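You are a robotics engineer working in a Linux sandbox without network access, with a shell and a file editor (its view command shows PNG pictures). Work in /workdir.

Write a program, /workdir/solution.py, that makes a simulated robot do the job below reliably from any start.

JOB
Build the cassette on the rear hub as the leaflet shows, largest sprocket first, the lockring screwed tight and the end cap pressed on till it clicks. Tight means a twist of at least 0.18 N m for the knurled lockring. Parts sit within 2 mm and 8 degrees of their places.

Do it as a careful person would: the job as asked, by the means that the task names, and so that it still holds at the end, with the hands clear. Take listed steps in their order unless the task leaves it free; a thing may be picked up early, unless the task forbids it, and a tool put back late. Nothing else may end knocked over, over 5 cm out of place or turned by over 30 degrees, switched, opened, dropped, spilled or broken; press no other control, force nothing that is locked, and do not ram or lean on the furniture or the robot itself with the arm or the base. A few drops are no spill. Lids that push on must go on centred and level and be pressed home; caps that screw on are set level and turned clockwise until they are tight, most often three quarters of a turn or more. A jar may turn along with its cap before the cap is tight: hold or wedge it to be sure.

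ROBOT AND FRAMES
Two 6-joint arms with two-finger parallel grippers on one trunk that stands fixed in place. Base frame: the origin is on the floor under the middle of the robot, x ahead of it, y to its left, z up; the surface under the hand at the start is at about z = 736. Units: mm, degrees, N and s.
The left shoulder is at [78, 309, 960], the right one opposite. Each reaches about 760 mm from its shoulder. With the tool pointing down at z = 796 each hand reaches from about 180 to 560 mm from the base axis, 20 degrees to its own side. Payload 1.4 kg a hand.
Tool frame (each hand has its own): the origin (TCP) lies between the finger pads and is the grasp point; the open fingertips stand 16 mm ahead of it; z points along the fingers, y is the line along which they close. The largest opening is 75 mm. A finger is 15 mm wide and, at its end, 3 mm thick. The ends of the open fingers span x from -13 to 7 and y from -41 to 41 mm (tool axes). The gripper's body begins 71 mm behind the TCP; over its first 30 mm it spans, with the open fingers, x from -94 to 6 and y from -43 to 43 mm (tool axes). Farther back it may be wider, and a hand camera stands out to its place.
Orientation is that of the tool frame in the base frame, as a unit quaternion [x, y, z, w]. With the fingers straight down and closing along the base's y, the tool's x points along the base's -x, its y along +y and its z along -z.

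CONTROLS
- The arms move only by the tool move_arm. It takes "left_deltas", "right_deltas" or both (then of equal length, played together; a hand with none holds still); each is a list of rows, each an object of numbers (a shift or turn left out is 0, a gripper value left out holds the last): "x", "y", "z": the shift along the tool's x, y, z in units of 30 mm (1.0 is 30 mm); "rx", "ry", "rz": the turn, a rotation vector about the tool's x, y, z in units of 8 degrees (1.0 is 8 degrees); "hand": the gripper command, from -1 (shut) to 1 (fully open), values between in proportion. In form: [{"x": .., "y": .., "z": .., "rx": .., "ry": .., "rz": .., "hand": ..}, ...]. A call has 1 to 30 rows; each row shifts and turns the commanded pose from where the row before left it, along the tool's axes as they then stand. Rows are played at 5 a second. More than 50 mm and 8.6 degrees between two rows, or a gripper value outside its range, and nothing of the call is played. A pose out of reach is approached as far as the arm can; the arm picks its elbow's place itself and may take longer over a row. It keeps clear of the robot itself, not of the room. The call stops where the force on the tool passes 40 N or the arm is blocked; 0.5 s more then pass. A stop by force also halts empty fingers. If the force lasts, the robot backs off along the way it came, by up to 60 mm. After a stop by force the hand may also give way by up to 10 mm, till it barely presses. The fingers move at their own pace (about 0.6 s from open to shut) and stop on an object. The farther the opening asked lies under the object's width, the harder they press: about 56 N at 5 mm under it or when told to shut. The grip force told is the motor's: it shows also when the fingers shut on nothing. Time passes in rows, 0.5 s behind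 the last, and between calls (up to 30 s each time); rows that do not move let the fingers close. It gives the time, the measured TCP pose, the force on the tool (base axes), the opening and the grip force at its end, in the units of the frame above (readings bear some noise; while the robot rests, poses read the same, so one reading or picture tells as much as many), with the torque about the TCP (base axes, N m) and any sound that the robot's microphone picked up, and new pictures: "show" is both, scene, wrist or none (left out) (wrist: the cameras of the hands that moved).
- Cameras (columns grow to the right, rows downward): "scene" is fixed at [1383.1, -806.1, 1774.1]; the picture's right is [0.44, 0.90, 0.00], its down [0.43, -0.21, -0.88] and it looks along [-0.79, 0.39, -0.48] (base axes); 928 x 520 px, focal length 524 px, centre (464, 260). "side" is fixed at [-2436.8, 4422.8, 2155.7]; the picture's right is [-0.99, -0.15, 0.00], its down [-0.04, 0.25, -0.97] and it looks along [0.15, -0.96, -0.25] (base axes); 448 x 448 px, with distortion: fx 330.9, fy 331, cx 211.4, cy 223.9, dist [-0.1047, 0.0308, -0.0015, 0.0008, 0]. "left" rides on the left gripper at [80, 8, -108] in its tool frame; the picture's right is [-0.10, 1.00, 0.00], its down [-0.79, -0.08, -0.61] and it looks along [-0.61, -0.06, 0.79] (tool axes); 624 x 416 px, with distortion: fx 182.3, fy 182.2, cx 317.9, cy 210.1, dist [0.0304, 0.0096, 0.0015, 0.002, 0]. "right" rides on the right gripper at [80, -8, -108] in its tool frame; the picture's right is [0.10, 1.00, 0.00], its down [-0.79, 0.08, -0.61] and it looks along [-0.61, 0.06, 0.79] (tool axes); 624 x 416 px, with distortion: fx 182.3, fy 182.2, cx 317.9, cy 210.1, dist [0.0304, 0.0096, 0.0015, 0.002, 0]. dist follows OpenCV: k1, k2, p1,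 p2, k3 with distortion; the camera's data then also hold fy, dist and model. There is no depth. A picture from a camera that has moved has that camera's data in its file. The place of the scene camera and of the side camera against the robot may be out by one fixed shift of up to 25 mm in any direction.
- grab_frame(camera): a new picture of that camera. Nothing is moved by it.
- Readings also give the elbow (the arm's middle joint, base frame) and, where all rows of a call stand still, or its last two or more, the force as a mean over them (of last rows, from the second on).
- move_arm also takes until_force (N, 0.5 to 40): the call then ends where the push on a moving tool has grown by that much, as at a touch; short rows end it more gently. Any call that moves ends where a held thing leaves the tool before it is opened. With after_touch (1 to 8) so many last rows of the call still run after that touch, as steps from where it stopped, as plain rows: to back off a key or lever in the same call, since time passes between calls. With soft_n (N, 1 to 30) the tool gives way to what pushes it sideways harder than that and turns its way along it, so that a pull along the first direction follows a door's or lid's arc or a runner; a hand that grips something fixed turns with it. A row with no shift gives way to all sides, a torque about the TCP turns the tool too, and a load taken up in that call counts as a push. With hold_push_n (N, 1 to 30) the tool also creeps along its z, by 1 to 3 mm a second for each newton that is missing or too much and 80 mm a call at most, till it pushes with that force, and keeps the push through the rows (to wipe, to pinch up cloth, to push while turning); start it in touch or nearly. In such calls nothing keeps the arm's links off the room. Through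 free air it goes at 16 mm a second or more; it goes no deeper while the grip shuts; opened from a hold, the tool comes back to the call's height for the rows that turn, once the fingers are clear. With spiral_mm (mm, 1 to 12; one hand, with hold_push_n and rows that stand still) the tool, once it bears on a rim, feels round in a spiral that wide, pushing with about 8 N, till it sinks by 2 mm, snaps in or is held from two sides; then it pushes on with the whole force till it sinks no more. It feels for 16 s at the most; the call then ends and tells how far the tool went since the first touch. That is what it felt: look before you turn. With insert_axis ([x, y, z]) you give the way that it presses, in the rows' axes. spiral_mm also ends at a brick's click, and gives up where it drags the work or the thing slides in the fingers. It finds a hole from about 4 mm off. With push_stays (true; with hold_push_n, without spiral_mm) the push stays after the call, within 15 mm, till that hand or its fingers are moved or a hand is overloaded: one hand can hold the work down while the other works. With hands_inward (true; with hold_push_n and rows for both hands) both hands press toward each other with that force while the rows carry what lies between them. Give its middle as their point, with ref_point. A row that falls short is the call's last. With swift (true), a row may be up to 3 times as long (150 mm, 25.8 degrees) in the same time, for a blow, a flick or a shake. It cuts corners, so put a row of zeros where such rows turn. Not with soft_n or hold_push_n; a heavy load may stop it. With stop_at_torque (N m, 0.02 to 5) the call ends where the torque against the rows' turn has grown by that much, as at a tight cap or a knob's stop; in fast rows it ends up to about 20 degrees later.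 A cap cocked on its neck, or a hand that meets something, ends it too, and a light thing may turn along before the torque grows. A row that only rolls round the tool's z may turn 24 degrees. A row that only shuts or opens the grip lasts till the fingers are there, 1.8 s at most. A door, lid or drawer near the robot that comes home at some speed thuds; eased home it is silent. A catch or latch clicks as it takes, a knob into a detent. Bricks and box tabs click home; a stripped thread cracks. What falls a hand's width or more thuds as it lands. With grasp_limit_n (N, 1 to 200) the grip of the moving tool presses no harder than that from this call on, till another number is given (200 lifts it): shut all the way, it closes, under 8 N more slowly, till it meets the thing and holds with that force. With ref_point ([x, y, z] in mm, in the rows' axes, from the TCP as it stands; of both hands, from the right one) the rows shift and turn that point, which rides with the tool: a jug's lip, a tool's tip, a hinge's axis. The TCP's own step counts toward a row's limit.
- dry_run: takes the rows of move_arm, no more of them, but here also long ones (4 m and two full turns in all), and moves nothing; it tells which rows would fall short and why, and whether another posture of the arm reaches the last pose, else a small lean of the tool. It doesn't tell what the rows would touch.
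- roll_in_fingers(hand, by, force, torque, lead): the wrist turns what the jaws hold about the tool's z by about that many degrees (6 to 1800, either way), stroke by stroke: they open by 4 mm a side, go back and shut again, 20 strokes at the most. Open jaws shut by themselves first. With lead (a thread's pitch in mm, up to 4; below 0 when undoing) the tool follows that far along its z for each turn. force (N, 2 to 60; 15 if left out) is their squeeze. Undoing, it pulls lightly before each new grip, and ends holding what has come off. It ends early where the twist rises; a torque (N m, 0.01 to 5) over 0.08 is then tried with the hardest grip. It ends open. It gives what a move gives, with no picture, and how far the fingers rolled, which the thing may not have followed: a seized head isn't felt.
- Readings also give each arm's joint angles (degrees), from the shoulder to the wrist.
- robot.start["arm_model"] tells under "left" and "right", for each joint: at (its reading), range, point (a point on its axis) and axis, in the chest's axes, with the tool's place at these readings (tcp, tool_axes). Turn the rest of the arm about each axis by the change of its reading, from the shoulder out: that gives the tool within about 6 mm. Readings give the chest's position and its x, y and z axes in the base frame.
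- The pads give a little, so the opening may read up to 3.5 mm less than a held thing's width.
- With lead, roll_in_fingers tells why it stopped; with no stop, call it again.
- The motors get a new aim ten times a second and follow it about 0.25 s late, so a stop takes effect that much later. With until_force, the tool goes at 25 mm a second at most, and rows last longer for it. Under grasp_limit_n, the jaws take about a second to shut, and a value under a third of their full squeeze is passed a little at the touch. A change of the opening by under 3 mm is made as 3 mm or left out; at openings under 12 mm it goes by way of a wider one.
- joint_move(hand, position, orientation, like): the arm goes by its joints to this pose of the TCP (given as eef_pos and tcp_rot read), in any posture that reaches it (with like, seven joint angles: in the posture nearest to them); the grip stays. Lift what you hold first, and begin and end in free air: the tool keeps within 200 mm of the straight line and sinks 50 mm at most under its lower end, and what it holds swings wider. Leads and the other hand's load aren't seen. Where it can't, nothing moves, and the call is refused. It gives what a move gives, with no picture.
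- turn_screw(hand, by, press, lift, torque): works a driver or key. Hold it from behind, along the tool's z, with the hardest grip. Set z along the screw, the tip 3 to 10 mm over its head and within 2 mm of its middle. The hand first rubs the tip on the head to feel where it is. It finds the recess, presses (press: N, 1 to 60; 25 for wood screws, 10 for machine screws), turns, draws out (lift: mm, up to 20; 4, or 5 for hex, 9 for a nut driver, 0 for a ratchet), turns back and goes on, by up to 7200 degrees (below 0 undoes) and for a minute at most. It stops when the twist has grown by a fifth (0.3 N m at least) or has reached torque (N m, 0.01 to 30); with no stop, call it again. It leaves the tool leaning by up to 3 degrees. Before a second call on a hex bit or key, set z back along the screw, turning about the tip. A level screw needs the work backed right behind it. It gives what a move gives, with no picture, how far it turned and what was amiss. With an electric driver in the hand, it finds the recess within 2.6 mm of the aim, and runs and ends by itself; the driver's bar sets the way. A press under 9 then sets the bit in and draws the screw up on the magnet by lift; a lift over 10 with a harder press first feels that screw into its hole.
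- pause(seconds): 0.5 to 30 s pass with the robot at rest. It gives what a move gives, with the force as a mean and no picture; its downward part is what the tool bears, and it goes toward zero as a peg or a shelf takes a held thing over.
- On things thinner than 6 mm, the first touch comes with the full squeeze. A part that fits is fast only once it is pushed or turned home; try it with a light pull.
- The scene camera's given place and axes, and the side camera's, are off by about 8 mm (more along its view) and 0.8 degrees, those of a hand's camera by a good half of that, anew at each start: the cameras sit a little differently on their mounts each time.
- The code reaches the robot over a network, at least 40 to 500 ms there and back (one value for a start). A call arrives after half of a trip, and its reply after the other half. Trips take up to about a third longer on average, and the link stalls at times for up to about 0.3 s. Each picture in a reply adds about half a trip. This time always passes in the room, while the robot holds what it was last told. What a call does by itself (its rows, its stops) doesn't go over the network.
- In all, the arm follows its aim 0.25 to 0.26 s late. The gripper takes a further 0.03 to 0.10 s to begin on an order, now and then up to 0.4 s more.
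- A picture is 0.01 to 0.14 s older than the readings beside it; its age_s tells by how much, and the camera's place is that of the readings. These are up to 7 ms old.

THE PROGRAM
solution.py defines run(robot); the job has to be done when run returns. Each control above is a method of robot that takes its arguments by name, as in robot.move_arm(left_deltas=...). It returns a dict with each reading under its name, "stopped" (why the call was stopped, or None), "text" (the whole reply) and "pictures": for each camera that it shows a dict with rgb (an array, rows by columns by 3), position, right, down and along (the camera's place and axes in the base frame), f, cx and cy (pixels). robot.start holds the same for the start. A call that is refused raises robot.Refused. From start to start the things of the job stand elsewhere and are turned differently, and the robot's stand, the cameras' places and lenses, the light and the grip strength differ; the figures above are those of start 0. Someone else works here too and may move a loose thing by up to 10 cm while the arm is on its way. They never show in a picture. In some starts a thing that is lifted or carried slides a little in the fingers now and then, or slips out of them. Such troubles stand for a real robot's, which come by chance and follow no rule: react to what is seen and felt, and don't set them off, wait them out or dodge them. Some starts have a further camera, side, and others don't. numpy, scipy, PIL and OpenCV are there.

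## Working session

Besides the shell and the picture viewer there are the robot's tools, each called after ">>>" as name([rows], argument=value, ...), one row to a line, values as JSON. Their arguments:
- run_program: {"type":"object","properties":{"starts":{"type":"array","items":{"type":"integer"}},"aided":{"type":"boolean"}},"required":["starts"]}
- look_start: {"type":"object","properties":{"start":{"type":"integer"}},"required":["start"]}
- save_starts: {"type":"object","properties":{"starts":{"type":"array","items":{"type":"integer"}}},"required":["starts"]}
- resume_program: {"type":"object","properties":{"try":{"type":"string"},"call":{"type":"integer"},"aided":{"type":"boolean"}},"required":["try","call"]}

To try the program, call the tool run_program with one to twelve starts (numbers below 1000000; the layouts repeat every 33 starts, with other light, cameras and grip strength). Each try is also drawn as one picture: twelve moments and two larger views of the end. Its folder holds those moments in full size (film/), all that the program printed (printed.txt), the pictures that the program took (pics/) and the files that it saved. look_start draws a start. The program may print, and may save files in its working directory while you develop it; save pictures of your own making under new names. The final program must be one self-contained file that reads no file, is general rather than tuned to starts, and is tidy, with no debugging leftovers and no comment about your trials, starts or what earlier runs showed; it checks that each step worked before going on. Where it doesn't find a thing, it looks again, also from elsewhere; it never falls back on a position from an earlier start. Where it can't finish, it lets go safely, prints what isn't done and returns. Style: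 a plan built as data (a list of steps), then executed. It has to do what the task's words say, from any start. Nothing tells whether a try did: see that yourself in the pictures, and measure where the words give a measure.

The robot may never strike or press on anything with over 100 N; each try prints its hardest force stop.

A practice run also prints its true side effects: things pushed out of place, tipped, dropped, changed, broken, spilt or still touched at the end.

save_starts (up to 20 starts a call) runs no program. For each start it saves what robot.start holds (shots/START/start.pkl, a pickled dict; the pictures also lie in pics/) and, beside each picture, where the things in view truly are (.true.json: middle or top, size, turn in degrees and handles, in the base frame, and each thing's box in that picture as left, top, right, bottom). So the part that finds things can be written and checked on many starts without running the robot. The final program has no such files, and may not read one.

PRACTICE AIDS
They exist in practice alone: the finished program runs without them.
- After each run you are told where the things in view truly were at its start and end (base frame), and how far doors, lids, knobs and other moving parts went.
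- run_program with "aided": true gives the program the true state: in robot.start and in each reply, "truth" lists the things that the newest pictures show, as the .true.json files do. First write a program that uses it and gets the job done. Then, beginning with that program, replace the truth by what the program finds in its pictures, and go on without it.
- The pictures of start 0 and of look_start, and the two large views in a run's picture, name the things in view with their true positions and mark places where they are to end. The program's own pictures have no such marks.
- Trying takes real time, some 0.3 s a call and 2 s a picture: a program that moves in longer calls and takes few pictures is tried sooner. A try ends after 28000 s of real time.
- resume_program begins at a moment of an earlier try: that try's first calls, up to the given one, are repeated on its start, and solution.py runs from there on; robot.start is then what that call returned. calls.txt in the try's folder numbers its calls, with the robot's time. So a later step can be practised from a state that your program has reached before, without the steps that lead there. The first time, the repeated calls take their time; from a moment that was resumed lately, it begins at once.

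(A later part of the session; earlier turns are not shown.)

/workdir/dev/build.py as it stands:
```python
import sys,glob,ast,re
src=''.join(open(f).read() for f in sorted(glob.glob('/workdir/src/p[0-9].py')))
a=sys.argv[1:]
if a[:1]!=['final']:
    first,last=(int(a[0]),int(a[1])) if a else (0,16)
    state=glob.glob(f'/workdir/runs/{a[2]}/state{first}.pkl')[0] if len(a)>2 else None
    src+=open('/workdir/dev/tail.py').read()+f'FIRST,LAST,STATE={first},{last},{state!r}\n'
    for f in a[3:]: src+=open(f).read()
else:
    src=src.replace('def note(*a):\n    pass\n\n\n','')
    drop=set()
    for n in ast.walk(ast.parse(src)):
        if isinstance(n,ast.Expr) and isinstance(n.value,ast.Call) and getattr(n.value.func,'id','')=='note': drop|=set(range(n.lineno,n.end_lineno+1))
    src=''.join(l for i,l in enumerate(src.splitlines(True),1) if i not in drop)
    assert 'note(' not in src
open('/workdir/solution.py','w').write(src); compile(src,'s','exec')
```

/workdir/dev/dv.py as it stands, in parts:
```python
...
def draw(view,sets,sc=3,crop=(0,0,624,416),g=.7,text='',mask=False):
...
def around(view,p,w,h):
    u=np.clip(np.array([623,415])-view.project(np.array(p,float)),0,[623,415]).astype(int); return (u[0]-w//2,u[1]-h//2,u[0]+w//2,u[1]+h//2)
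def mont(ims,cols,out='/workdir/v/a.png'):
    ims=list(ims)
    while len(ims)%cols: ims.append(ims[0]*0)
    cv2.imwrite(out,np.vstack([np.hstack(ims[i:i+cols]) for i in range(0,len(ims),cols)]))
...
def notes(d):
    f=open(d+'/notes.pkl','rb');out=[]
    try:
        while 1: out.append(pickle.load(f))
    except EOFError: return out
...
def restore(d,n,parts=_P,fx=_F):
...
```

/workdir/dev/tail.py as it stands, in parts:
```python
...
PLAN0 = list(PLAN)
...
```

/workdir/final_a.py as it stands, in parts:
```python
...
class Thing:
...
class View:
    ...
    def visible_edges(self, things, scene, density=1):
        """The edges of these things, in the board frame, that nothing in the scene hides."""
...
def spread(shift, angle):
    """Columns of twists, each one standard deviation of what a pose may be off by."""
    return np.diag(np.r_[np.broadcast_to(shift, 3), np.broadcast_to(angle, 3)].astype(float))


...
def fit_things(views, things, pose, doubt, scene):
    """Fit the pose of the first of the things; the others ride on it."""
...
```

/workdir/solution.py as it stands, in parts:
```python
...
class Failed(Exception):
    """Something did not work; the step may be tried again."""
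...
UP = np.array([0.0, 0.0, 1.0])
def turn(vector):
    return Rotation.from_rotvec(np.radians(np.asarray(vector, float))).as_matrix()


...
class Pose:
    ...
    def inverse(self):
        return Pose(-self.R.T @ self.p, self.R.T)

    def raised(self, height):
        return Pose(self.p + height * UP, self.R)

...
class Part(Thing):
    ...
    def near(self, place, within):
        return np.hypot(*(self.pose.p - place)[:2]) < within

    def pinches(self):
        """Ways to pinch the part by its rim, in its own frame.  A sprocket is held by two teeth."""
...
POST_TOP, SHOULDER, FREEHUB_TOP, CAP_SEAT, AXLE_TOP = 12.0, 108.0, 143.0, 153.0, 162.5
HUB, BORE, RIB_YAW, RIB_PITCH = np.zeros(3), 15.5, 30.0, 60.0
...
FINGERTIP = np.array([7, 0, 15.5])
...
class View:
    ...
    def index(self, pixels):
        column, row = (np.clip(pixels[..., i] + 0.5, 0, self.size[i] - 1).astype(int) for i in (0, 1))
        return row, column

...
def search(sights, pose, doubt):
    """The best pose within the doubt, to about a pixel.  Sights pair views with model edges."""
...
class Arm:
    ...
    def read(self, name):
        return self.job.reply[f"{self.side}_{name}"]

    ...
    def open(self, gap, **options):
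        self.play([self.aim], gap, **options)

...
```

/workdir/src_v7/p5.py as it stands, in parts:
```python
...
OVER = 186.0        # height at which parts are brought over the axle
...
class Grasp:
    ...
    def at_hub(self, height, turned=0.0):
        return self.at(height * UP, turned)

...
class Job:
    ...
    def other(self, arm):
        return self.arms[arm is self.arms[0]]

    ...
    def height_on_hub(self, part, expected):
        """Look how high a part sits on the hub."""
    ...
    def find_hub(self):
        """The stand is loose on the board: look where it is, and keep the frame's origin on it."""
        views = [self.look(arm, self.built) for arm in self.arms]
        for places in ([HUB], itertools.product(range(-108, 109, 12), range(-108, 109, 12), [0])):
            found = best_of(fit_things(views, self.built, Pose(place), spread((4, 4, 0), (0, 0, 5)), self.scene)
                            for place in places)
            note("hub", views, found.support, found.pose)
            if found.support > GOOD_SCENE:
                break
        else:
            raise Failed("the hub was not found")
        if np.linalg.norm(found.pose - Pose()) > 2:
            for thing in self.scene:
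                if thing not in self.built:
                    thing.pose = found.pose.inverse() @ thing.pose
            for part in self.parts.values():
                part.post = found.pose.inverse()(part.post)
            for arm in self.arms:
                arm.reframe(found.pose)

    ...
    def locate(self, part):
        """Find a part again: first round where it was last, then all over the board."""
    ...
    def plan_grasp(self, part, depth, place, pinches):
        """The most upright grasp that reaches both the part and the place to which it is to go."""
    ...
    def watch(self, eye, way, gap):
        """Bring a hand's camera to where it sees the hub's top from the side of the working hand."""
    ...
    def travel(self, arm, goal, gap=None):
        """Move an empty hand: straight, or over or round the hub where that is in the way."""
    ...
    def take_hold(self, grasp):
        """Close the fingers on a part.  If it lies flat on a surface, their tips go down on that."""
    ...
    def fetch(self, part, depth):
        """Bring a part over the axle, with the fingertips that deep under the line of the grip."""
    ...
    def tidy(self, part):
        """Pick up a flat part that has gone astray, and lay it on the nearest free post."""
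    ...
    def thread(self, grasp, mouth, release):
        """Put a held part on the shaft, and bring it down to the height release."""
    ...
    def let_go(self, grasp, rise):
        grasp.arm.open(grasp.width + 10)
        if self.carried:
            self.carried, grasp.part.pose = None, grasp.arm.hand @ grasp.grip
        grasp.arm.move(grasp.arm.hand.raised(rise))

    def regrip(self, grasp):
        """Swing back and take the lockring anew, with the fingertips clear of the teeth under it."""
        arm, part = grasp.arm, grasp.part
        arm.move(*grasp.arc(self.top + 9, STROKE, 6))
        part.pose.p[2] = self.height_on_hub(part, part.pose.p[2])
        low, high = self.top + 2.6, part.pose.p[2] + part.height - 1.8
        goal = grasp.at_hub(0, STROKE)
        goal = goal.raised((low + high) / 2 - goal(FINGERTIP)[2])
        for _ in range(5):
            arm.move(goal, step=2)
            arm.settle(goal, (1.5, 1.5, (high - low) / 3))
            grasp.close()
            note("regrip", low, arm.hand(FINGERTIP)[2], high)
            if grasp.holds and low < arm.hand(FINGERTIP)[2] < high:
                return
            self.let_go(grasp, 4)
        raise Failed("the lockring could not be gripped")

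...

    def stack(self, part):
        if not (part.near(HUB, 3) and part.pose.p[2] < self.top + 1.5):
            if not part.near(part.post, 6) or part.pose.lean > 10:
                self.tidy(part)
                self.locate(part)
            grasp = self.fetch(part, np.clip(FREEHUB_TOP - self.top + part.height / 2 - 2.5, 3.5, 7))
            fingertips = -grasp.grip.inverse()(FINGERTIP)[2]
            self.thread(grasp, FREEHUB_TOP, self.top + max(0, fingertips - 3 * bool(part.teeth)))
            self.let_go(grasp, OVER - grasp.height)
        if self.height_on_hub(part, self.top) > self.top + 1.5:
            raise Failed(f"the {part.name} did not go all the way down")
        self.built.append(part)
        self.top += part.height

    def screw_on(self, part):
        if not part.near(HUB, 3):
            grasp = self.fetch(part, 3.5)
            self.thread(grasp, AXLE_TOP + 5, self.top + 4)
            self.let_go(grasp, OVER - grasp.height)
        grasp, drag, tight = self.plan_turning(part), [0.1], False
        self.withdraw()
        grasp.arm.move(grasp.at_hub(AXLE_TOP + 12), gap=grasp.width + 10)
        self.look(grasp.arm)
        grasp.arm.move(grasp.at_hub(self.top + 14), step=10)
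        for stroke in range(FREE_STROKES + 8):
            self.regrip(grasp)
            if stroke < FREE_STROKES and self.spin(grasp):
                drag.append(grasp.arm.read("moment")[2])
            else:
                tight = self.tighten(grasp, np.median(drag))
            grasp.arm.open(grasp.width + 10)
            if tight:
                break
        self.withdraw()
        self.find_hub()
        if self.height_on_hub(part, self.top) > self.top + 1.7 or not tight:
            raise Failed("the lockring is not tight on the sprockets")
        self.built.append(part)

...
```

```bash
cd /workdir && python - <<'E'
f='src/p5.py'; s=open(f).read()
s=s.replace('''    def stack(self, part):
        if not (part.near(HUB, 3) and part.pose.p[2] < self.top + 1.5):
''','''    def stack(self, part):
        # The last sprocket's seat lies only just under the ends of the ribs, on which it may catch.
        seated = self.top + min(1.5, (FREEHUB_TOP - self.top) / 3)
        if not (part.near(HUB, 3) and part.pose.p[2] < seated):
''').replace('''self.height_on_hub(part, self.top) > self.top + 1.5:''','''self.height_on_hub(part, self.top) > seated:''')
open(f,'w').write(s)
E
cat > dev/x_seat.py <<'E'

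_ji2 = Job.__init__
def _ji3(self, robot):
    _ji2(self, robot)
    yaws = {17: -90, 16: -90, 15: -150, 14: -150, 13: -150, 12: 150, 11: 150, 0: 0}
    for s in PLAN0[:14]:
        p = self.parts[s.part]; p.pose = Pose(self.top * UP, turn(yaws[p.teeth] * UP))
        if p.teeth != 11: self.built.append(p); self.top += p.height
Job.__init__ = _ji3
E
cd dev && python build.py 13 16 && cat x_seat.py >> ../solution.py
```

```text
(no output)
```

>>> resume_program(try="047_start5003", call=475, aided=true)

```text
start 5003: the program ran to its end; ended at 1027 s after 180 calls; force stops 0; side effects: none; picture: runs/049_start5003/film.png
truly, at the start (base frame, mm): thick spacer middle [468.0, -167.0, 763.0], turned -86.0 degrees; seventeen tooth sprocket middle [533.0, 324.0, 762.0], turned -55.0 degrees; thin spacer middle [367.0, -94.0, 762.0], turned -86.0 degrees; sixteen tooth sprocket middle [341.0, 310.0, 762.0], turned -78.0 degrees; thin spacer middle [373.0, -174.0, 762.0], turned -86.0 degrees; fifteen tooth sprocket middle [444.0, 228.0, 762.0], turned -101.0 degrees; thin spacer middle [379.0, -254.0, 762.0], turned -86.0 degrees; fourteen tooth sprocket middle [355.0, 131.0, 762.0], turned -124.0 degrees; thin spacer middle [474.0, -247.0, 762.0], turned -86.0 degrees; thirteen tooth sprocket middle [546.0, 145.0, 762.0], turned -147.0 degrees; thin spacer middle [568.0, -239.0, 762.0], turned -86.0 degrees; twelve tooth sprocket middle [437.0, 317.0, 762.0], turned -170.0 degrees; thin spacer middle [562.0, -160.0, 762.0], turned -86.0 degrees; eleven tooth sprocket middle [348.0, 220.0, 762.0], turned 167.0 degrees; knurled lockring middle [462.0, -87.0, 763.0], turned 4.0 degrees; axle end cap middle [556.0, -80.0, 764.0], turned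 4.0 degrees
truly, at the end (base frame, mm): seventeen tooth sprocket middle [463.0, 28.0, 862.0], turned -86.0 degrees; sixteen tooth sprocket middle [463.0, 28.0, 867.0], turned -86.0 degrees; thin spacer middle [463.0, 28.0, 889.0], turned -71.0 degrees; fifteen tooth sprocket middle [463.0, 28.0, 872.0], turned -146.0 degrees; fourteen tooth sprocket middle [463.0, 28.0, 876.0], turned -146.0 degrees; thin spacer middle [463.0, 28.0, 884.0], turned -51.0 degrees; thirteen tooth sprocket middle [463.0, 28.0, 881.0], turned -146.0 degrees; twelve tooth sprocket middle [463.0, 28.0, 886.0], turned 154.0 degrees; eleven tooth sprocket middle [462.0, 29.0, 893.0], turned 153.0 degrees; knurled lockring middle [463.0, 28.0, 895.0], turned -2.0 degrees; axle end cap middle [463.0, 28.0, 909.0], turned 20.0 degrees; freehub stand middle [463.0, 28.0, 830.0], turned -86.0 degrees; cassette kit board middle [453.0, 28.0, 761.0], turned -86.0 degrees; cassette leaflet middle [752.0, 176.0, 869.0], turned -85.0 degrees; folded blue t-shirt middle [672.0, -425.0, 789.0], turned -86.0 degrees; folded blue t-shirt middle [673.0, -424.0, 768.0], turned -84.0 degrees
The lockring took a twist of 0.43 N m.
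The cassette is built, the lockring is tight and the end cap has clicked on.
```

```bash
cd /workdir && cp final_a.py solution.py; d=$(ls -d runs/*_start5003 | tail -1); grep -v -E "^   c|^look" $d/log.txt | cut -c1-230 | head -80
```

```text
mount left 0.79 [-1.3 -1.7 3.5 -0.9 0.1 0.1]
survey left #1 0.70
mount right 0.78 [-1.2 -5.6 8.0 0.4 -0.1 -0.4]
survey right #3 0.67
hub (#4,#5) 0.54 [ 0.65  0.49  0.    0.    0.   -3.44] elev[462,29,892]/154/2
== step 13 sprocket 11 after call 10 cpu 2
seated sprocket 11 (#6,#7) 0.54 [0.0 0.1 -2.8 -0.3 0.1 0.1] elev[462,29,892]/154/2
== step 14 lockring after call 12 cpu 2
grasp lockring right tilt 25
route [40.0 -110.0 40.0 -110.0]
watch 227.70
onpost lockring (#8) 0.66 [-0.1 0.5 0.0 0.0 0.0 0.0]
closed 37.30 39.00 44.40 [0.3 0.3 -0.5 0.0 0.2 0.1]
held lockring (#12,#13) (0.71,0.66,0.71,0.23) 0 [-3.6 1.8 186.3 -0.1 0.2] -0.00 slip [-0.5 0.0 0.6 0.0 0.0 0.0]
hubseen 0.52 [0.1 -0.2 0.0]
held lockring (#14,#15) (0.70,0.66,0.70,0.42) 0 [-2.1 2.0 168.2 -0.0 0.1] -0.00 slip [-0.5 -0.0 0.6 -0.0 0.0 0.0]
held lockring (#16,#17) (0.68,0.65,0.68,0.66) 0 [-0.4 0.4 171.0 -0.0 0.0] -0.00 slip [-0.4 0.0 0.5 -0.0 0.0 -0.0]
held lockring (#18,#19) (0.72,0.68,0.72,0.70) 0 [-0.5 -0.1 160.0 -0.0 0.2] -0.00 slip [-0.3 -0.0 0.6 -0.0 -0.0 -0.0]
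entry 0 [-0.5 -0.1 160.0] 0.22 163.50
grasp lockring left tilt 15
seated lockring (#21,#22) 0.73 [1.1 0.5 -0.6 -0.2 -0.4 0.0] elev[462,29,892]/154/2 knur[463,28,897]/1/0
regrip 146.05 147.96 151.62
seated lockring (#23,#24) 0.74 [1.0 1.0 -0.3 -0.3 -0.2 -0.0] elev[462,29,892]/154/2 knur[463,28,897]/-86/0
regrip 146.05 148.82 151.36
seated lockring (#25,#26) 0.74 [1.0 0.6 -0.3 -0.3 -0.3 -0.0] elev[462,29,892]/154/2 knur[463,28,897]/-173/0
regrip 146.05 148.28 151.10
seated lockring (#27,#28) 0.73 [1.2 1.1 -0.5 -0.1 -0.1 -0.0] elev[462,29,892]/154/2 knur[463,28,897]/100/0
regrip 146.05 147.78 150.63
seated lockring (#29,#30) 0.73 [0.9 0.9 -0.1 -0.2 -0.2 -0.0] elev[462,30,892]/154/2 knur[463,28,896]/12/0
regrip 146.05 147.46 150.50
seated lockring (#31,#32) 0.73 [1.1 0.9 -0.4 -0.2 -0.1 -0.0] elev[462,30,892]/154/2 knur[463,28,896]/-76/0
regrip 146.05 148.10 150.07
seated lockring (#33,#34) 0.70 [1.0 1.3 -0.2 -0.1 -0.1 -0.0] elev[462,30,892]/154/2 knur[463,28,896]/-164/0
regrip 146.05 147.28 149.87
seated lockring (#35,#36) 0.74 [0.9 0.8 -0.0 -0.2 -0.2 -0.0] elev[462,30,892]/154/2 knur[463,28,896]/108/0
regrip 146.05 147.59 149.83
seated lockring (#37,#38) 0.70 [0.9 1.0 -0.3 -0.4 -0.0 0.0] elev[462,29,893]/153/0 knur[463,28,895]/21/0
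regrip 146.05 147.96 149.55
twists (0.07,0.21,0.26,0.28,0.33,0.22,0.21,0.13,0.21,0.26,0.33,0.43) 0.06
hub (#39,#40) 0.57 [-0.55 -0.51  0.    0.    0.   -0.17] elev[462,29,893]/153/0 knur[463,28,895]/-2/0
seated lockring (#41,#42) 0.62 [0.5 0.0 1.0 0.0 -0.1 0.0] elev[462,29,893]/153/0 knur[463,28,895]/-2/0
== step 15 end cap after call 143 cpu 8
grasp end cap right tilt 25
route [40.0 -110.0 40.0 -110.0]
watch 224.12
onpost end cap (#43) 0.79 [-0.1 -0.0 0.0 0.0 0.0 0.0]
closed 19.70 20.80 49.10 [-0.9 -0.6 0.5 -0.3 0.2 0.1]
held end cap (#46,#47) (0.69,0.64,0.73,0.28) 0 [0.5 2.4 185.1 0.5 0.2] -0.00 slip [-0.4 0.0 0.3 -0.0 -0.0 -0.0]
hubseen 0.54 [-0.1 -0.1 0.0]
held end cap (#48,#49) (0.72,0.68,0.74,0.44) 0 [0.1 -0.4 162.6 -0.3 0.1] -0.00 slip [-0.3 0.0 0.4 -0.0 0.0 -0.0]
held end cap (#50,#51) (0.59,0.56,0.68,0.60) 2 [-0.2 0.0 154.1 -0.3 -0.0] -0.00 slip [-0.3 0.0 1.3 0.0 0.0 0.0]
entry 0 [-0.2 0.0 154.1] 0.27 158.50
seated end cap (#52,#53) 0.70 [-0.5 0.1 -0.1 0.1 0.0 -0.0] elev[462,29,893]/153/0 knur[463,28,895]/-2/0 axle[463,28,909]/20/0
```

```bash
cd /workdir && grep -H "^hub " runs/0[234]*/log.txt | awk '{gsub(/runs\//,"");gsub(/\/log.txt:hub/,"");print}' | sed 's/ elev.*//' | python -c "
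import sys,re,numpy as np
rows=[]
for l in sys.stdin:
    m=re.search(r'^(\S+) \(#(\d+).*?\) (\S+) \[(.*)\]',l)
    if m:
        v=np.array(m[4].split(),float); rows.append((m[1],int(m[2]),float(m[3]),v))
print(len(rows))
for r in rows:
    if np.linalg.norm(r[3])>1.2: print(r)
late=[r for r in rows if r[1]>30]
print('late',len(late),np.std([r[3] for r in late],0), np.percentile([r[2] for r in late],[0,10,50,90]))
"; grep -h "^mount" runs/046*/log.txt | head -14; grep -h "^seated" runs/0[34]*/log.txt | grep -v lockring | grep -v "end cap" | python -c "
import sys,re,numpy as np,collections
d=collections.defaultdict(list)
for l in sys.stdin:
    m=re.search(r'seated (.*?) \(.*?\) (\S+) \[(.*?)\]',l); d[m[1]].append(float(m[3].split()[2]))
for k,v in d.items(): print(k,len(v),np.sort(v)[[0,1,len(v)//2,-2,-1]])
"; cat dev/sd.py | head -30; sed -n '/^def along/,/^$/p' solution.py
```

```text
307
('020_start23', 4, 0.66, array([ 0.85, -0.78,  0.  ,  0.  ,  0.  , -0.37]))
('021_start57', 4, 0.62, array([ 0.71, -0.6 ,  0.  ,  0.  ,  0.  , -1.41]))
('026_start30', 215, 0.55, array([ 0.23, -0.16,  0.  ,  0.  ,  0.  , -2.04]))
('026_start39', 236, 0.59, array([ 1.07, -0.78,  0.  ,  0.  ,  0.  , -2.14]))
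('026_start46', 242, 0.54, array([ 0.56, -0.42,  0.  ,  0.  ,  0.  , -1.53]))
('026_start57', 4, 0.62, array([ 0.74, -0.64,  0.  ,  0.  ,  0.  , -1.22]))
('026_start57', 245, 0.56, array([-0.26,  0.21,  0.  ,  0.  ,  0.  , -1.18]))
('026_start61', 237, 0.55, array([ 0.54,  0.07,  0.  ,  0.  ,  0.  , -2.64]))
('027_start13', 4, 0.67, array([ 0.59, -0.38,  0.  ,  0.  ,  0.  , -1.02]))
('027_start18', 4, 0.63, array([ 0.67, -0.72,  0.  ,  0.  ,  0.  , -0.91]))
('027_start23', 4, 0.67, array([ 0.89, -0.77,  0.  ,  0.  ,  0.  , -0.55]))
('027_start57', 4, 0.62, array([ 0.69, -0.59,  0.  ,  0.  ,  0.  , -0.84]))
('027_start7', 4, 0.62, array([ 0.56, -0.75,  0.  ,  0.  ,  0.  , -0.94]))
('028_start0', 290, 0.57, array([ 0.32, -0.5 ,  0.  ,  0.  ,  0.  , -1.07]))
('028_start0', 379, 0.55, array([ 0.26, -0.4 ,  0.  ,  0.  ,  0.  , -2.16]))
('028_start0', 420, 0.52, array([0.06, 0.3 , 0.  , 0.  , 0.  , 1.54]))
('028_start0', 477, 0.5, array([0.05, 0.38, 0.  , 0.  , 0.  , 2.42]))
('028_start0', 517, 0.52, array([ 0.17, -0.17,  0.  ,  0.  ,  0.  , -2.44]))
('028_start0', 561, 0.54, array([-0.12, -0.33,  0.  ,  0.  ,  0.  , -2.41]))
('028_start0', 613, 0.52, array([0.35, 0.04, 0.  , 0.  , 0.  , 1.66]))
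('028_start0', 630, 0.51, array([-0.24,  0.4 ,  0.  ,  0.  ,  0.  ,  4.65]))
('028_start0', 670, 0.52, array([ 0.37,  0.1 ,  0.  ,  0.  ,  0.  , -1.3 ]))
('028_start35', 81, 0.66, array([0.19, 0.09, 0.  , 0.  , 0.  , 1.23]))
('028_start7', 4, 0.63, array([ 0.54, -0.84,  0.  ,  0.  ,  0.  ,  1.05]))
('028_start7', 22, 0.63, array([ 0.33, -0.61,  0.  ,  0.  ,  0.  ,  1.77]))
('028_start7', 35, 0.64, array([ 0.51, -0.44,  0.  ,  0.  ,  0.  ,  1.66]))
('028_start7', 309, 0.56, array([ 0.11, -0.23,  0.  ,  0.  ,  0.  ,  1.72]))
('028_start7', 351, 0.55, array([ 0.05, -0.1 ,  0.  ,  0.  ,  0.  ,  1.81]))
('028_start7', 440, 0.54, array([-0.25, -0.03,  0.  ,  0.  ,  0.  ,  1.8 ]))
('028_start89', 398, 0.57, array([ 0.39, -0.49,  0.  ,  0.  ,  0.  , -2.04]))
('028_start89', 412, 0.56, array([ 0.15, -0.77,  0.  ,  0.  ,  0.  ,  1.01]))
('028_start89', 426, 0.58, array([-0.27, -1.34,  0.  ,  0.  ,  0.  ,  1.81]))
('028_start89', 440, 0.56, array([ 0.77, -1.21,  0.  ,  0.  ,  0.  , -2.  ]))
('029_start21', 53, 0.68, array([ 3.37, -0.22,  0.  ,  0.  ,  0.  ,  1.42]))
('029_start46', 26, 0.65, array([ 0.36, -0.53,  0.  ,  0.  ,  0.  ,  1.8 ]))
('029_start46', 43, 0.66, array([ 0.51, -0.46,  0.  ,  0.  ,  0.  ,  1.41]))
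('029_start46', 57, 0.66, array([ 0.54, -0.65,  0.  ,  0.  ,  0.  ,  0.91]))
('029_start46', 71, 0.65, array([ 0.9 , -1.51,  0.  ,  0.  ,  0.  ,  1.02]))
('029_start7', 4, 0.62, array([ 0.45, -0.81,  0.  ,  0.  ,  0.  ,  1.38]))
('029_start7', 11, 0.63, array([ 0.48, -0.54,  0.  ,  0.  ,  0.  ,  1.72]))
('030_start21', 277, 0.56, array([ 0.55, -0.38,  0.  ,  0.  ,  0.  , -1.73]))
('030_start21', 319, 0.58, array([-0.04, -0.17,  0.  ,  0.  ,  0.  , -1.31]))
('030_start46', 5, 0.66, array([ 0.62, -0.2 ,  0.  ,  0.  ,  0.  ,  1.06]))
('030_start46', 26, 0.65, array([ 0.56, -0.38,  0.  ,  0.  ,  0.  ,  2.13]))
('030_start46', 248, 0.53, array([-0.31, -0.19,  0.  ,  0.  ,  0.  , -2.19]))
('030_start46', 256, 0.54, array([-0.18, -0.16,  0.  ,  0.  ,  0.  , -1.9 ]))
('030_start46', 368, 0.53, array([-0.06, -0.29,  0.  ,  0.  ,  0.  , -2.72]))
('030_start46', 427, 0.54, array([-0.02,  0.81,  0.  ,  0.  ,  0.  ,  2.3 ]))
('031_start13', 114, 0.64, array([ 0.17, -2.82,  0.  ,  0.  ,  0.  ,  0.59]))
('031_start13', 125, 0.66, array([-0.79, -2.31,  0.  ,  0.  ,  0.  ,  2.7 ]))
('031_start13', 223, 0.64, array([-0.17,  0.26,  0.  ,  0.  ,  0.  , -1.17]))
('031_start24', 43, 0.66, array([12.11, -2.62,  0.  ,  0.  ,  0.  , 10.8 ]))
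('031_start24', 86, 0.65, array([ 0.05,  0.1 ,  0.  ,  0.  ,  0.  , -1.29]))
('033_start300', 5, 0.62, array([ 0.75, -0.61,  0.  ,  0.  ,  0.  ,  0.92]))
('033_start301', 229, 0.54, array([-0.17, -0.2 ,  0.  ,  0.  ,  0.  ,  1.26]))
('033_start303', 4, 0.66, array([ 1.1 , -0.34,  0.  ,  0.  ,  0.  ,  0.53]))
('033_start305', 4, 0.61, array([ 0.41, -0.52,  0.  ,  0.  ,  0.  ,  1.66]))
('033_start305', 232, 0.51, array([-0.12,  0.32,  0.  ,  0.  ,  0.  , -3.24]))
('033_start306', 246, 0.59, array([ 1.51, -1.41,  0.  ,  0.  ,  0.  , -1.04]))
('033_start307', 187, 0.55, array([ 0.23, -0.14,  0.  ,  0.  ,  0.  , -1.76]))
('033_start307', 279, 0.55, array([-2.73,  2.04,  0.  ,  0.  ,  0.  , -2.79]))
('033_start308', 4, 0.61, array([ 0.58, -0.48,  0.  ,  0.  ,  0.  ,  1.65]))
('033_start313', 4, 0.63, array([ 0.37, -0.4 ,  0.  ,  0.  ,  0.  ,  1.37]))
('033_start314', 4, 0.64, array([ 0.54, -0.47,  0.  ,  0.  ,  0.  ,  1.4 ]))
('034_start305', 0, 0.51, array([ 0.5 , -0.18,  0.  ,  0.  ,  0.  , -1.3 ]))
('035_start307', 5, 0.56, array([-0.73, -0.15,  0.  ,  0.  ,  0.  , -5.71]))
('038_start307', 0, 0.54, array([-0.44, -0.12,  0.  ,  0.  ,  0.  , -1.47]))
('039_start307', 0, 0.54, array([-0.46, -0.1 ,  0.  ,  0.  ,  0.  , -1.37]))
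('040_start307', 0, 0.55, array([-0.48, -0.08,  0.  ,  0.  ,  0.  , -1.37]))
('041_start307', 0, 0.55, array([-0.42, -0.13,  0.  ,  0.  ,  0.  , -1.34]))
('042_start307', 0, 0.54, array([-0.44, -0.13,  0.  ,  0.  ,  0.  , -1.5 ]))
('044_start307', 39, 0.56, array([ 0.22, -0.08,  0.  ,  0.  ,  0.  , -2.55]))
('046_start348', 4, 0.63, array([ 0.53, -0.37,  0.  ,  0.  ,  0.  ,  1.07]))
('046_start349', 232, 0.52, array([ 0.22, -0.36,  0.  ,  0.  ,  0.  , -2.19]))
('046_start350', 4, 0.71, array([ 0.46, -0.09,  0.  ,  0.  ,  0.  ,  1.12]))
('046_start352', 4, 0.63, array([ 0.7 , -0.34,  0.  ,  0.  ,  0.  ,  0.98]))
('046_start352', 232, 0.52, array([-0.2 , -1.55,  0.  ,  0.  ,  0.  ,  1.99]))
('046_start361', 4, 0.66, array([ 0.42, -0.23,  0.  ,  0.  ,  0.  ,  1.29]))
('049_start5003', 4, 0.54, array([ 0.65,  0.49,  0.  ,  0.  ,  0.  , -3.44]))
late 208 [0.93962501 0.47154292 0.         0.         0.         1.27338302] [0.5  0.54 0.61 0.67]
mount left 0.82 [5.9 2.1 -3.1 -0.4 0.2 0.3]
mount right 0.79 [-6.2 0.7 6.3 -0.0 0.1 0.0]
mount left 0.78 [4.0 1.2 -3.6 0.2 0.4 -0.1]
mount right 0.79 [-10.0 8.8 7.8 -0.1 0.1 -0.0]
mount left 0.80 [-5.2 -2.3 3.3 0.2 0.1 -0.2]
mount right 0.78 [8.5 -0.4 -8.3 -0.2 0.2 -0.1]
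mount left 0.81 [-5.4 0.3 0.7 -0.1 -0.5 -0.1]
mount right 0.80 [6.7 1.5 -5.7 0.3 0.2 -0.3]
mount left 0.77 [-0.8 0.1 3.5 -0.4 0.2 0.3]
mount right 0.79 [2.1 0.5 3.5 0.7 -0.1 -0.4]
mount left 0.80 [3.8 -2.1 2.9 -0.0 0.2 -0.1]
mount right 0.81 [2.3 -2.5 -6.9 0.1 0.1 -0.1]
mount left 0.78 [5.2 -5.3 -3.2 0.2 0.0 0.1]
mount right 0.81 [0.7 -1.6 0.3 0.0 0.4 -0.0]
thick spacer 24 [-0.8 -0.7 -0.2  0.1  0.4]
sprocket 17 23 [-0.7 -0.6 -0.2  0.1  0.1]
thin spacer 1 24 [-0.7 -0.7 -0.3 -0.  -0. ]
sprocket 16 24 [-0.5 -0.4 -0.   0.2  0.4]
thin spacer 2 23 [-0.7 -0.7 -0.4 -0.1 -0.1]
sprocket 15 24 [-0.4 -0.2  0.   0.1  0.3]
thin spacer 3 23 [-0.8 -0.7 -0.5 -0.  -0. ]
sprocket 14 24 [-0.7 -0.7  0.  -0.   0.1]
thin spacer 4 21 [-1.7 -0.8 -0.5 -0.2 -0.2]
sprocket 13 21 [-0.2 -0.1 -0.1  0.1  0.1]
thin spacer 5 21 [-0.6 -0.6 -0.4 -0.1  0.1]
sprocket 12 20 [-0.3 -0.3 -0.1 -0.   0. ]
thin spacer 6 21 [-1.8 -1.7 -0.2  0.3  1.3]
sprocket 11 22 [-2.8 -0.4 -0.2  0.1  0.1]
from dv import *
import re
def cases(runs=(27,),tag='near'):
    out=[]
    for r in runs:
        for d in sorted(glob.glob('/workdir/runs/%03d*'%r)):
            for n in notes(d):
                if n['tag']==tag:
                    a=re.findall(r'\[(.*?)\]',n['text']);t=n['text'].split()
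                    out.append(dict(d=d,n=n,name=n['part'],s=d.split('start')[1],last=np.array(a[0].split(),float),p=np.array(a[1].split(),float),tilt=float(t[-2]),yaw=float(t[-1])))
    return out
if __name__=='__main__':
    C=sorted(cases(),key=lambda c:c['name'][:3]);ims=[]
    for c in C:
        vs,part,scene=restore(c['d'],c['n']);ims.append(draw(vs[0],[],1.5,around(vs[0],c['p'],84,84),text=f"{c['s']} {c['name'][-2:]} {c['tilt']:.0f} {np.hypot(*(c['p']-c['last'])[:2]):.0f}"))
    mont(ims,12)
def along(way):
    """Poses a few centimetres apart, on a way that is given by its corners."""
    return [pose for a, b in zip(way, way[1:]) for pose in between(a, b, 25, 20)]
```

```bash
cd /workdir && python - <<'E'
f='src/p5.py'; s=open(f).read()
a=s.index('    def stack(self, part):'); b=s.index('    def screw_on(self, part):')
s=s[:a]+'''    def stack(self, part):
        depth = np.clip(FREEHUB_TOP - self.top + part.height / 2 - 2.5, 3.5, 7)
        if part.near(HUB, 3) and part.pose.p[2] < self.top + 1.5:
            grasp = self.reach_for(part, depth)
        else:
            if not part.near(part.post, 6) or part.pose.lean > 10:
                self.tidy(part)
                self.locate(part)
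            grasp = self.fetch(part, depth)
            self.slide_on(grasp)
        if self.seat(grasp) > self.top + 1.5:
            raise Failed(f"the {part.name} did not go all the way down")
        self.built.append(part)
        self.top += part.height

'''+s[b:]
a=s.index('    def regrip(self, grasp):')
s=s[:a]+'''    def slide_on(self, grasp):
        """Put a held spacer or sprocket on the freehub, and let it go."""
        fingertips = -grasp.grip.inverse()(FINGERTIP)[2]
        self.thread(grasp, FREEHUB_TOP, self.top + max(0, fingertips - 3 * bool(grasp.part.teeth)))
        self.let_go(grasp, OVER - grasp.height)

    def reach_for(self, part, depth):
        """Bring a hand over a part that is on the freehub, and the other hand's camera beside it."""
        grasp = self.plan_grasp(part, depth, FREEHUB_TOP * UP, part.pinches())
        over, gap = grasp.at_hub(OVER), grasp.width + 10
        self.watch(self.other(grasp.arm), [grasp.arm.hand, over, over.raised(-70)], gap)
        self.travel(grasp.arm, over, gap)
        return grasp

    def seat(self, grasp):
        """Tell how high a part sits; while it is caught on the ends of the ribs, put it on anew."""
        for _ in range(4):
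            height = self.height_on_hub(grasp.part, self.top)
            if height < FREEHUB_TOP - 0.9:
                return height
            print(f"The {grasp.part.name} has caught on the ribs and is put on anew.")
            grasp.part.pose.p[2], grasp.grip = height, grasp.planned
            self.take_hold(grasp)
            self.slide_on(grasp)
        raise Failed(f"the {grasp.part.name} keeps catching on the ribs")

'''+s[a:]
old='if np.linalg.norm(found.pose - Pose()) > 2:'
assert s.count(old)==1
s=s.replace(old,'if np.linalg.norm(found.pose.p) > 2 or abs(found.pose.yaw) > 4:')
open(f,'w').write(s)
E
cd dev && python build.py 13 14 && cat x_seat.py >> ../solution.py
```

```text
(no output)
```

>>> resume_program(try="047_start5003", call=475, aided=true)

```text
start 5003: the program ran to its end; ended at 747 s after 18 calls; force stops 0; side effects: none; picture: runs/050_start5003/film.png
truly, at the start (base frame, mm): thick spacer middle [468.0, -167.0, 763.0], turned -86.0 degrees; seventeen tooth sprocket middle [533.0, 324.0, 762.0], turned -55.0 degrees; thin spacer middle [367.0, -94.0, 762.0], turned -86.0 degrees; sixteen tooth sprocket middle [341.0, 310.0, 762.0], turned -78.0 degrees; thin spacer middle [373.0, -174.0, 762.0], turned -86.0 degrees; fifteen tooth sprocket middle [444.0, 228.0, 762.0], turned -101.0 degrees; thin spacer middle [379.0, -254.0, 762.0], turned -86.0 degrees; fourteen tooth sprocket middle [355.0, 131.0, 762.0], turned -124.0 degrees; thin spacer middle [474.0, -247.0, 762.0], turned -86.0 degrees; thirteen tooth sprocket middle [546.0, 145.0, 762.0], turned -147.0 degrees; thin spacer middle [568.0, -239.0, 762.0], turned -86.0 degrees; twelve tooth sprocket middle [437.0, 317.0, 762.0], turned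 -170.0 degrees; thin spacer middle [562.0, -160.0, 762.0], turned -86.0 degrees; eleven tooth sprocket middle [348.0, 220.0, 762.0], turned 167.0 degrees; knurled lockring middle [462.0, -87.0, 763.0], turned 4.0 degrees; axle end cap middle [556.0, -80.0, 764.0], turned 4.0 degrees
truly, at the end (base frame, mm): seventeen tooth sprocket middle [463.0, 28.0, 862.0], turned -86.0 degrees; sixteen tooth sprocket middle [463.0, 29.0, 867.0], turned -86.0 degrees; thin spacer middle [463.0, 28.0, 889.0], turned -71.0 degrees; fifteen tooth sprocket middle [463.0, 29.0, 872.0], turned -145.0 degrees; fourteen tooth sprocket middle [463.0, 28.0, 876.0], turned -146.0 degrees; thin spacer middle [463.0, 28.0, 884.0], turned -51.0 degrees; thirteen tooth sprocket middle [463.0, 28.0, 881.0], turned -146.0 degrees; twelve tooth sprocket middle [463.0, 29.0, 886.0], turned 155.0 degrees; eleven tooth sprocket middle [462.0, 29.0, 892.0], turned 154.0 degrees; knurled lockring middle [462.0, -87.0, 763.0], turned 4.0 degrees; axle end cap middle [556.0, -80.0, 764.0], turned 4.0 degrees; freehub stand middle [463.0, 28.0, 830.0], turned -86.0 degrees; cassette kit board middle [453.0, 28.0, 761.0], turned -86.0 degrees; folded blue t-shirt middle [672.0, -425.0, 789.0], turned -86.0 degrees; folded blue t-shirt middle [673.0, -424.0, 768.0], turned -84.0 degrees; folded blue t-shirt middle [677.0, -431.0, 747.0], turned -87.0 degrees
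The cassette is built, the lockring is tight and the end cap has clicked on.
```

```bash
cd /workdir && cp final_a.py solution.py; d=$(ls -d runs/*_start5003 | tail -1); grep -v -E "^look" $d/log.txt | cut -c1-200 | head -90
```

```text
   c2 t720 l 10r  p[329.3 238.7 1000.4] F[3.3 -0.7 1.9] M[-0.02, 0.03, 0.0] g58.1/0  
mount left 0.80 [-1.2 -1.7 3.5 -0.9 0.0 0.1]
survey left #1 0.70
   c4 t724 l 5r  p[333.3 232.1 951.8] F[2.1 0.2 1.1] M[0.02, 0.03, -0.02] g58.1/0  
   c6 t727 r 8r  p[329.5 -238.8 998.3] F[2.4 0.7 0.2] M[-0.03, -0.02, -0.06] g19.7/0  
mount right 0.78 [-1.2 -5.6 8.0 0.4 -0.1 -0.4]
survey right #3 0.68
   c8 t730 r 5r  p[370.3 -194.6 948.3] F[2.7 -0.3 1.6] M[0.0, 0.06, 0.07] g19.7/0  
hub (#4,#5) 0.55 [ 0.21 -0.21  0.    0.    0.   -2.77] elev[462,29,892]/154/2
== step 13 sprocket 11 after call 10 cpu 2
grasp sprocket 11 left tilt 15
watch 239.48
   c11 t735 r 5r  p[426.8 -108.1 953.6] F[-0.4 0.4 1.6] M[-0.07, 0.03, 0.04] g19.7/0  
   c12 t738 l 9r  p[461.1 34.4 949.9] F[-5.4 3.0 -2.2] M[-0.01, -0.11, 0.01] g58.1/0  
   c14 t740 r 0r {'seconds': 0.5} p[426.8 -108.2 953.6] F[-0.6 -0.2 0.8] M[0.0, 0.06, 0.01] g19.7/0  
seated sprocket 11 (#7,#8) 0.59 [-0.4 0.2 -0.5 -0.4 -0.2 -0.2] elev[462,29,892]/154/2
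   c17 t745 l 9r  p[334.0 230.6 952.4] F[1.2 0.0 0.6] M[0.0, 0.03, -0.04] g58.1/0  
   c18 t747 r 5r  p[374.0 -194.1 945.4] F[3.4 2.6 1.3] M[-0.04, 0.02, -0.07] g19.7/0  
```

```bash
cd /workdir/dev && cmp ../solution.py ../final_a.py; cat dv.py; grep "^look" ../runs/050_start5003/log.txt | cut -c1-160
```

```text
import sys,pickle,time,json,glob,os
for f in sorted(glob.glob('/workdir/src/p[0-9].py')): exec(compile(open(f).read(),f,'exec'))
np.set_printoptions(precision=2,suppress=True,linewidth=200)
def draw(view,sets,sc=3,crop=(0,0,624,416),g=.7,text='',mask=False):
    rgb=view.rgb.copy()
    if mask: rgb[view.covered>0,1]//=2
    rgb=np.pad(rgb[::-1,::-1,::-1],((200,200),(200,200),(0,0)))
    im=rgb[crop[1]+200:crop[3]+200,crop[0]+200:crop[2]+200]
    im=cv2.resize(im,None,fx=sc,fy=sc,interpolation=cv2.INTER_CUBIC); im=(255*(im/255.)**g).astype(np.uint8)
    for P,col in sets:
        for u in ((np.array([623,415])-view.project(P[:,:3])-crop[:2]+.5)*sc-.5):
            if np.abs(u).max()<5000: cv2.circle(im,(int(u[0]*8),int(u[1]*8)),6,col,-1,cv2.LINE_AA,3)
    cv2.putText(im,text,(3,14),0,.5,(0,255,255))
    return im
def around(view,p,w,h):
    u=np.clip(np.array([623,415])-view.project(np.array(p,float)),0,[623,415]).astype(int); return (u[0]-w//2,u[1]-h//2,u[0]+w//2,u[1]+h//2)
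def mont(ims,cols,out='/workdir/v/a.png'):
    ims=list(ims)
    while len(ims)%cols: ims.append(ims[0]*0)
    cv2.imwrite(out,np.vstack([np.hstack(ims[i:i+cols]) for i in range(0,len(ims),cols)]))
def trueboard(s):
    import kin
    o,R,y=kin.board(s); return Pose(o,R)
def picpose(p): return Pose(p['position'],Rotation.from_matrix(np.array([p['right'],p['down'],p['along']]).T).as_matrix())
def readpose(r,h): return Pose(r[h+'_eef_pos'],Rotation.from_quat(r[h+'_tcp_rot']).as_matrix())
def rundir(r): return sorted(glob.glob(f'/workdir/runs/{r}' if 'start' in r else '/workdir/runs/%03d_start%s'%(int(r.split(':')[0]),(r+':*').split(':')[1])))[0]
def notes(d):
    f=open(d+'/notes.pkl','rb');out=[]
    try:
        while 1: out.append(pickle.load(f))
    except EOFError: return out
def rawpic(d,i):
    p=pickle.load(open(f'{d}/raw/{i}.pkl','rb'));p['rgb']=cv2.imdecode(p['rgb'],1);return p
_P=make_parts();_F=None
def restore(d,n,parts=_P,fx=_F):
    for k,v in n['poses'].items(): parts[k].pose=Pose(*v)
    vs=[];fx=make_board()
    for t in fx: t.pose=Pose(*n.get('board',()))@t.pose
    fx=[make_hub()]+fx
    for i,p,R,cov in n['views']:
        v=View(rawpic(d,i),Pose(p,R));v.covered=np.unpackbits(cov).reshape(416,624);v.id=i;vs.append(v)
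    return vs,parts.get(n['part']),fx+list(parts.values())
look left #4 0.68 [0.7 0.2 1.2 1.2 -0.2 0.2]
look right #5 0.66 [-0.7 -1.5 0.4 -0.2 0.1 -0.1]
look left #6 0.63 [3.5 0.7 1.9 0.5 -0.1 0.1]
look left #7 0.63 [3.6 0.6 1.9 0.5 -0.1 0.1]
look right #8 0.61 [-1.9 1.3 -0.2 -0.3 0.0 0.2]
```

```bash
cd /workdir/dev && cat > seat2.py <<'E'
from dv import *
d='/workdir/runs/050_start5003'
n=[n for n in notes(d) if n['tag']=='seated'][0]
vs,p,scene=restore(d,n)
print(p.pose-Pose())
true=p.pose+np.array([-1.1,0.9,1.3,-2.2,-0.9,-0.3])
for z in (-3,-1.5,0,1.4):
    for name,v in (('both',vs),('L',vs[:1]),('R',vs[1:])):
        f=fit_things(v,[p],p.pose.raised(z),spread((0.7,0.7,0.1),(0.7,0.7,1)),scene); print(z,name,f.pose-p.pose,round(f.support,3))
for sp in (spread((1,1,1),(1.5,1.5,2)),spread((.7,.7,1),(.7,.7,1)),spread((0.3,0.3,2),(0.3,0.3,1))):
    f=fit_things(vs,[p],p.pose,sp,scene); print('free',f.pose-p.pose,f.support)
ims=[]
for v in vs:
    others=[t for t in scene if t is not p]
    ims.append(draw(v,[],6,around(v,[0,0,135],110,110)))
    ims.append(draw(v,[(v.visible_edges(others,scene),(0,255,0)),(v.visible_edges([Thing(p.shape,true)],others),(0,0,255))],6,around(v,[0,0,135],110,110)))
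mont(ims,2,'/tmp/a.png')
E
python seat2.py
```

```text
[  0.    0.  141.6   0.    0.  150. ]
-3 both [ 0.62 -1.13 -2.87 -2.09  0.06 -0.53] 0.566
-3 L [ 0.82 -1.25 -2.87 -2.08 -1.9  -0.09] 0.647
-3 R [ 1.53 -0.7  -3.02 -1.25  1.41 -0.02] 0.514
-1.5 both [ 0.03 -0.32 -1.36 -2.2  -1.17 -0.22] 0.611
-1.5 L [ 0.11 -0.4  -1.41 -1.99 -1.35 -0.12] 0.682
-1.5 R [ 1.82  1.2  -1.43  0.87  0.37 -1.48] 0.536
0 both [-0.56  0.34 -0.05 -1.22 -0.09 -0.37] 0.592
0 L [-0.49  0.34  0.04 -1.96 -1.52 -0.05] 0.698
0 R [ 0.19  1.41  0.07  0.22  1.42 -0.55] 0.522
1.4 both [-1.14  1.24  1.51 -1.41 -0.73  0.2 ] 0.635
1.4 L [-1.12  1.14  1.38 -1.46 -1.01  0.01] 0.701
1.4 R [-0.77  2.07  1.37 -0.34 -0.17  1.93] 0.554
free [-1.14  1.19  1.53 -1.73 -0.74  0.12] 0.6374179585261301
free [-0.83  0.68  0.56 -1.3   0.15 -0.5 ] 0.5983562319802825
free [-0.36  0.17 -0.54 -0.38 -0.21 -0.21] 0.585261758832109
```

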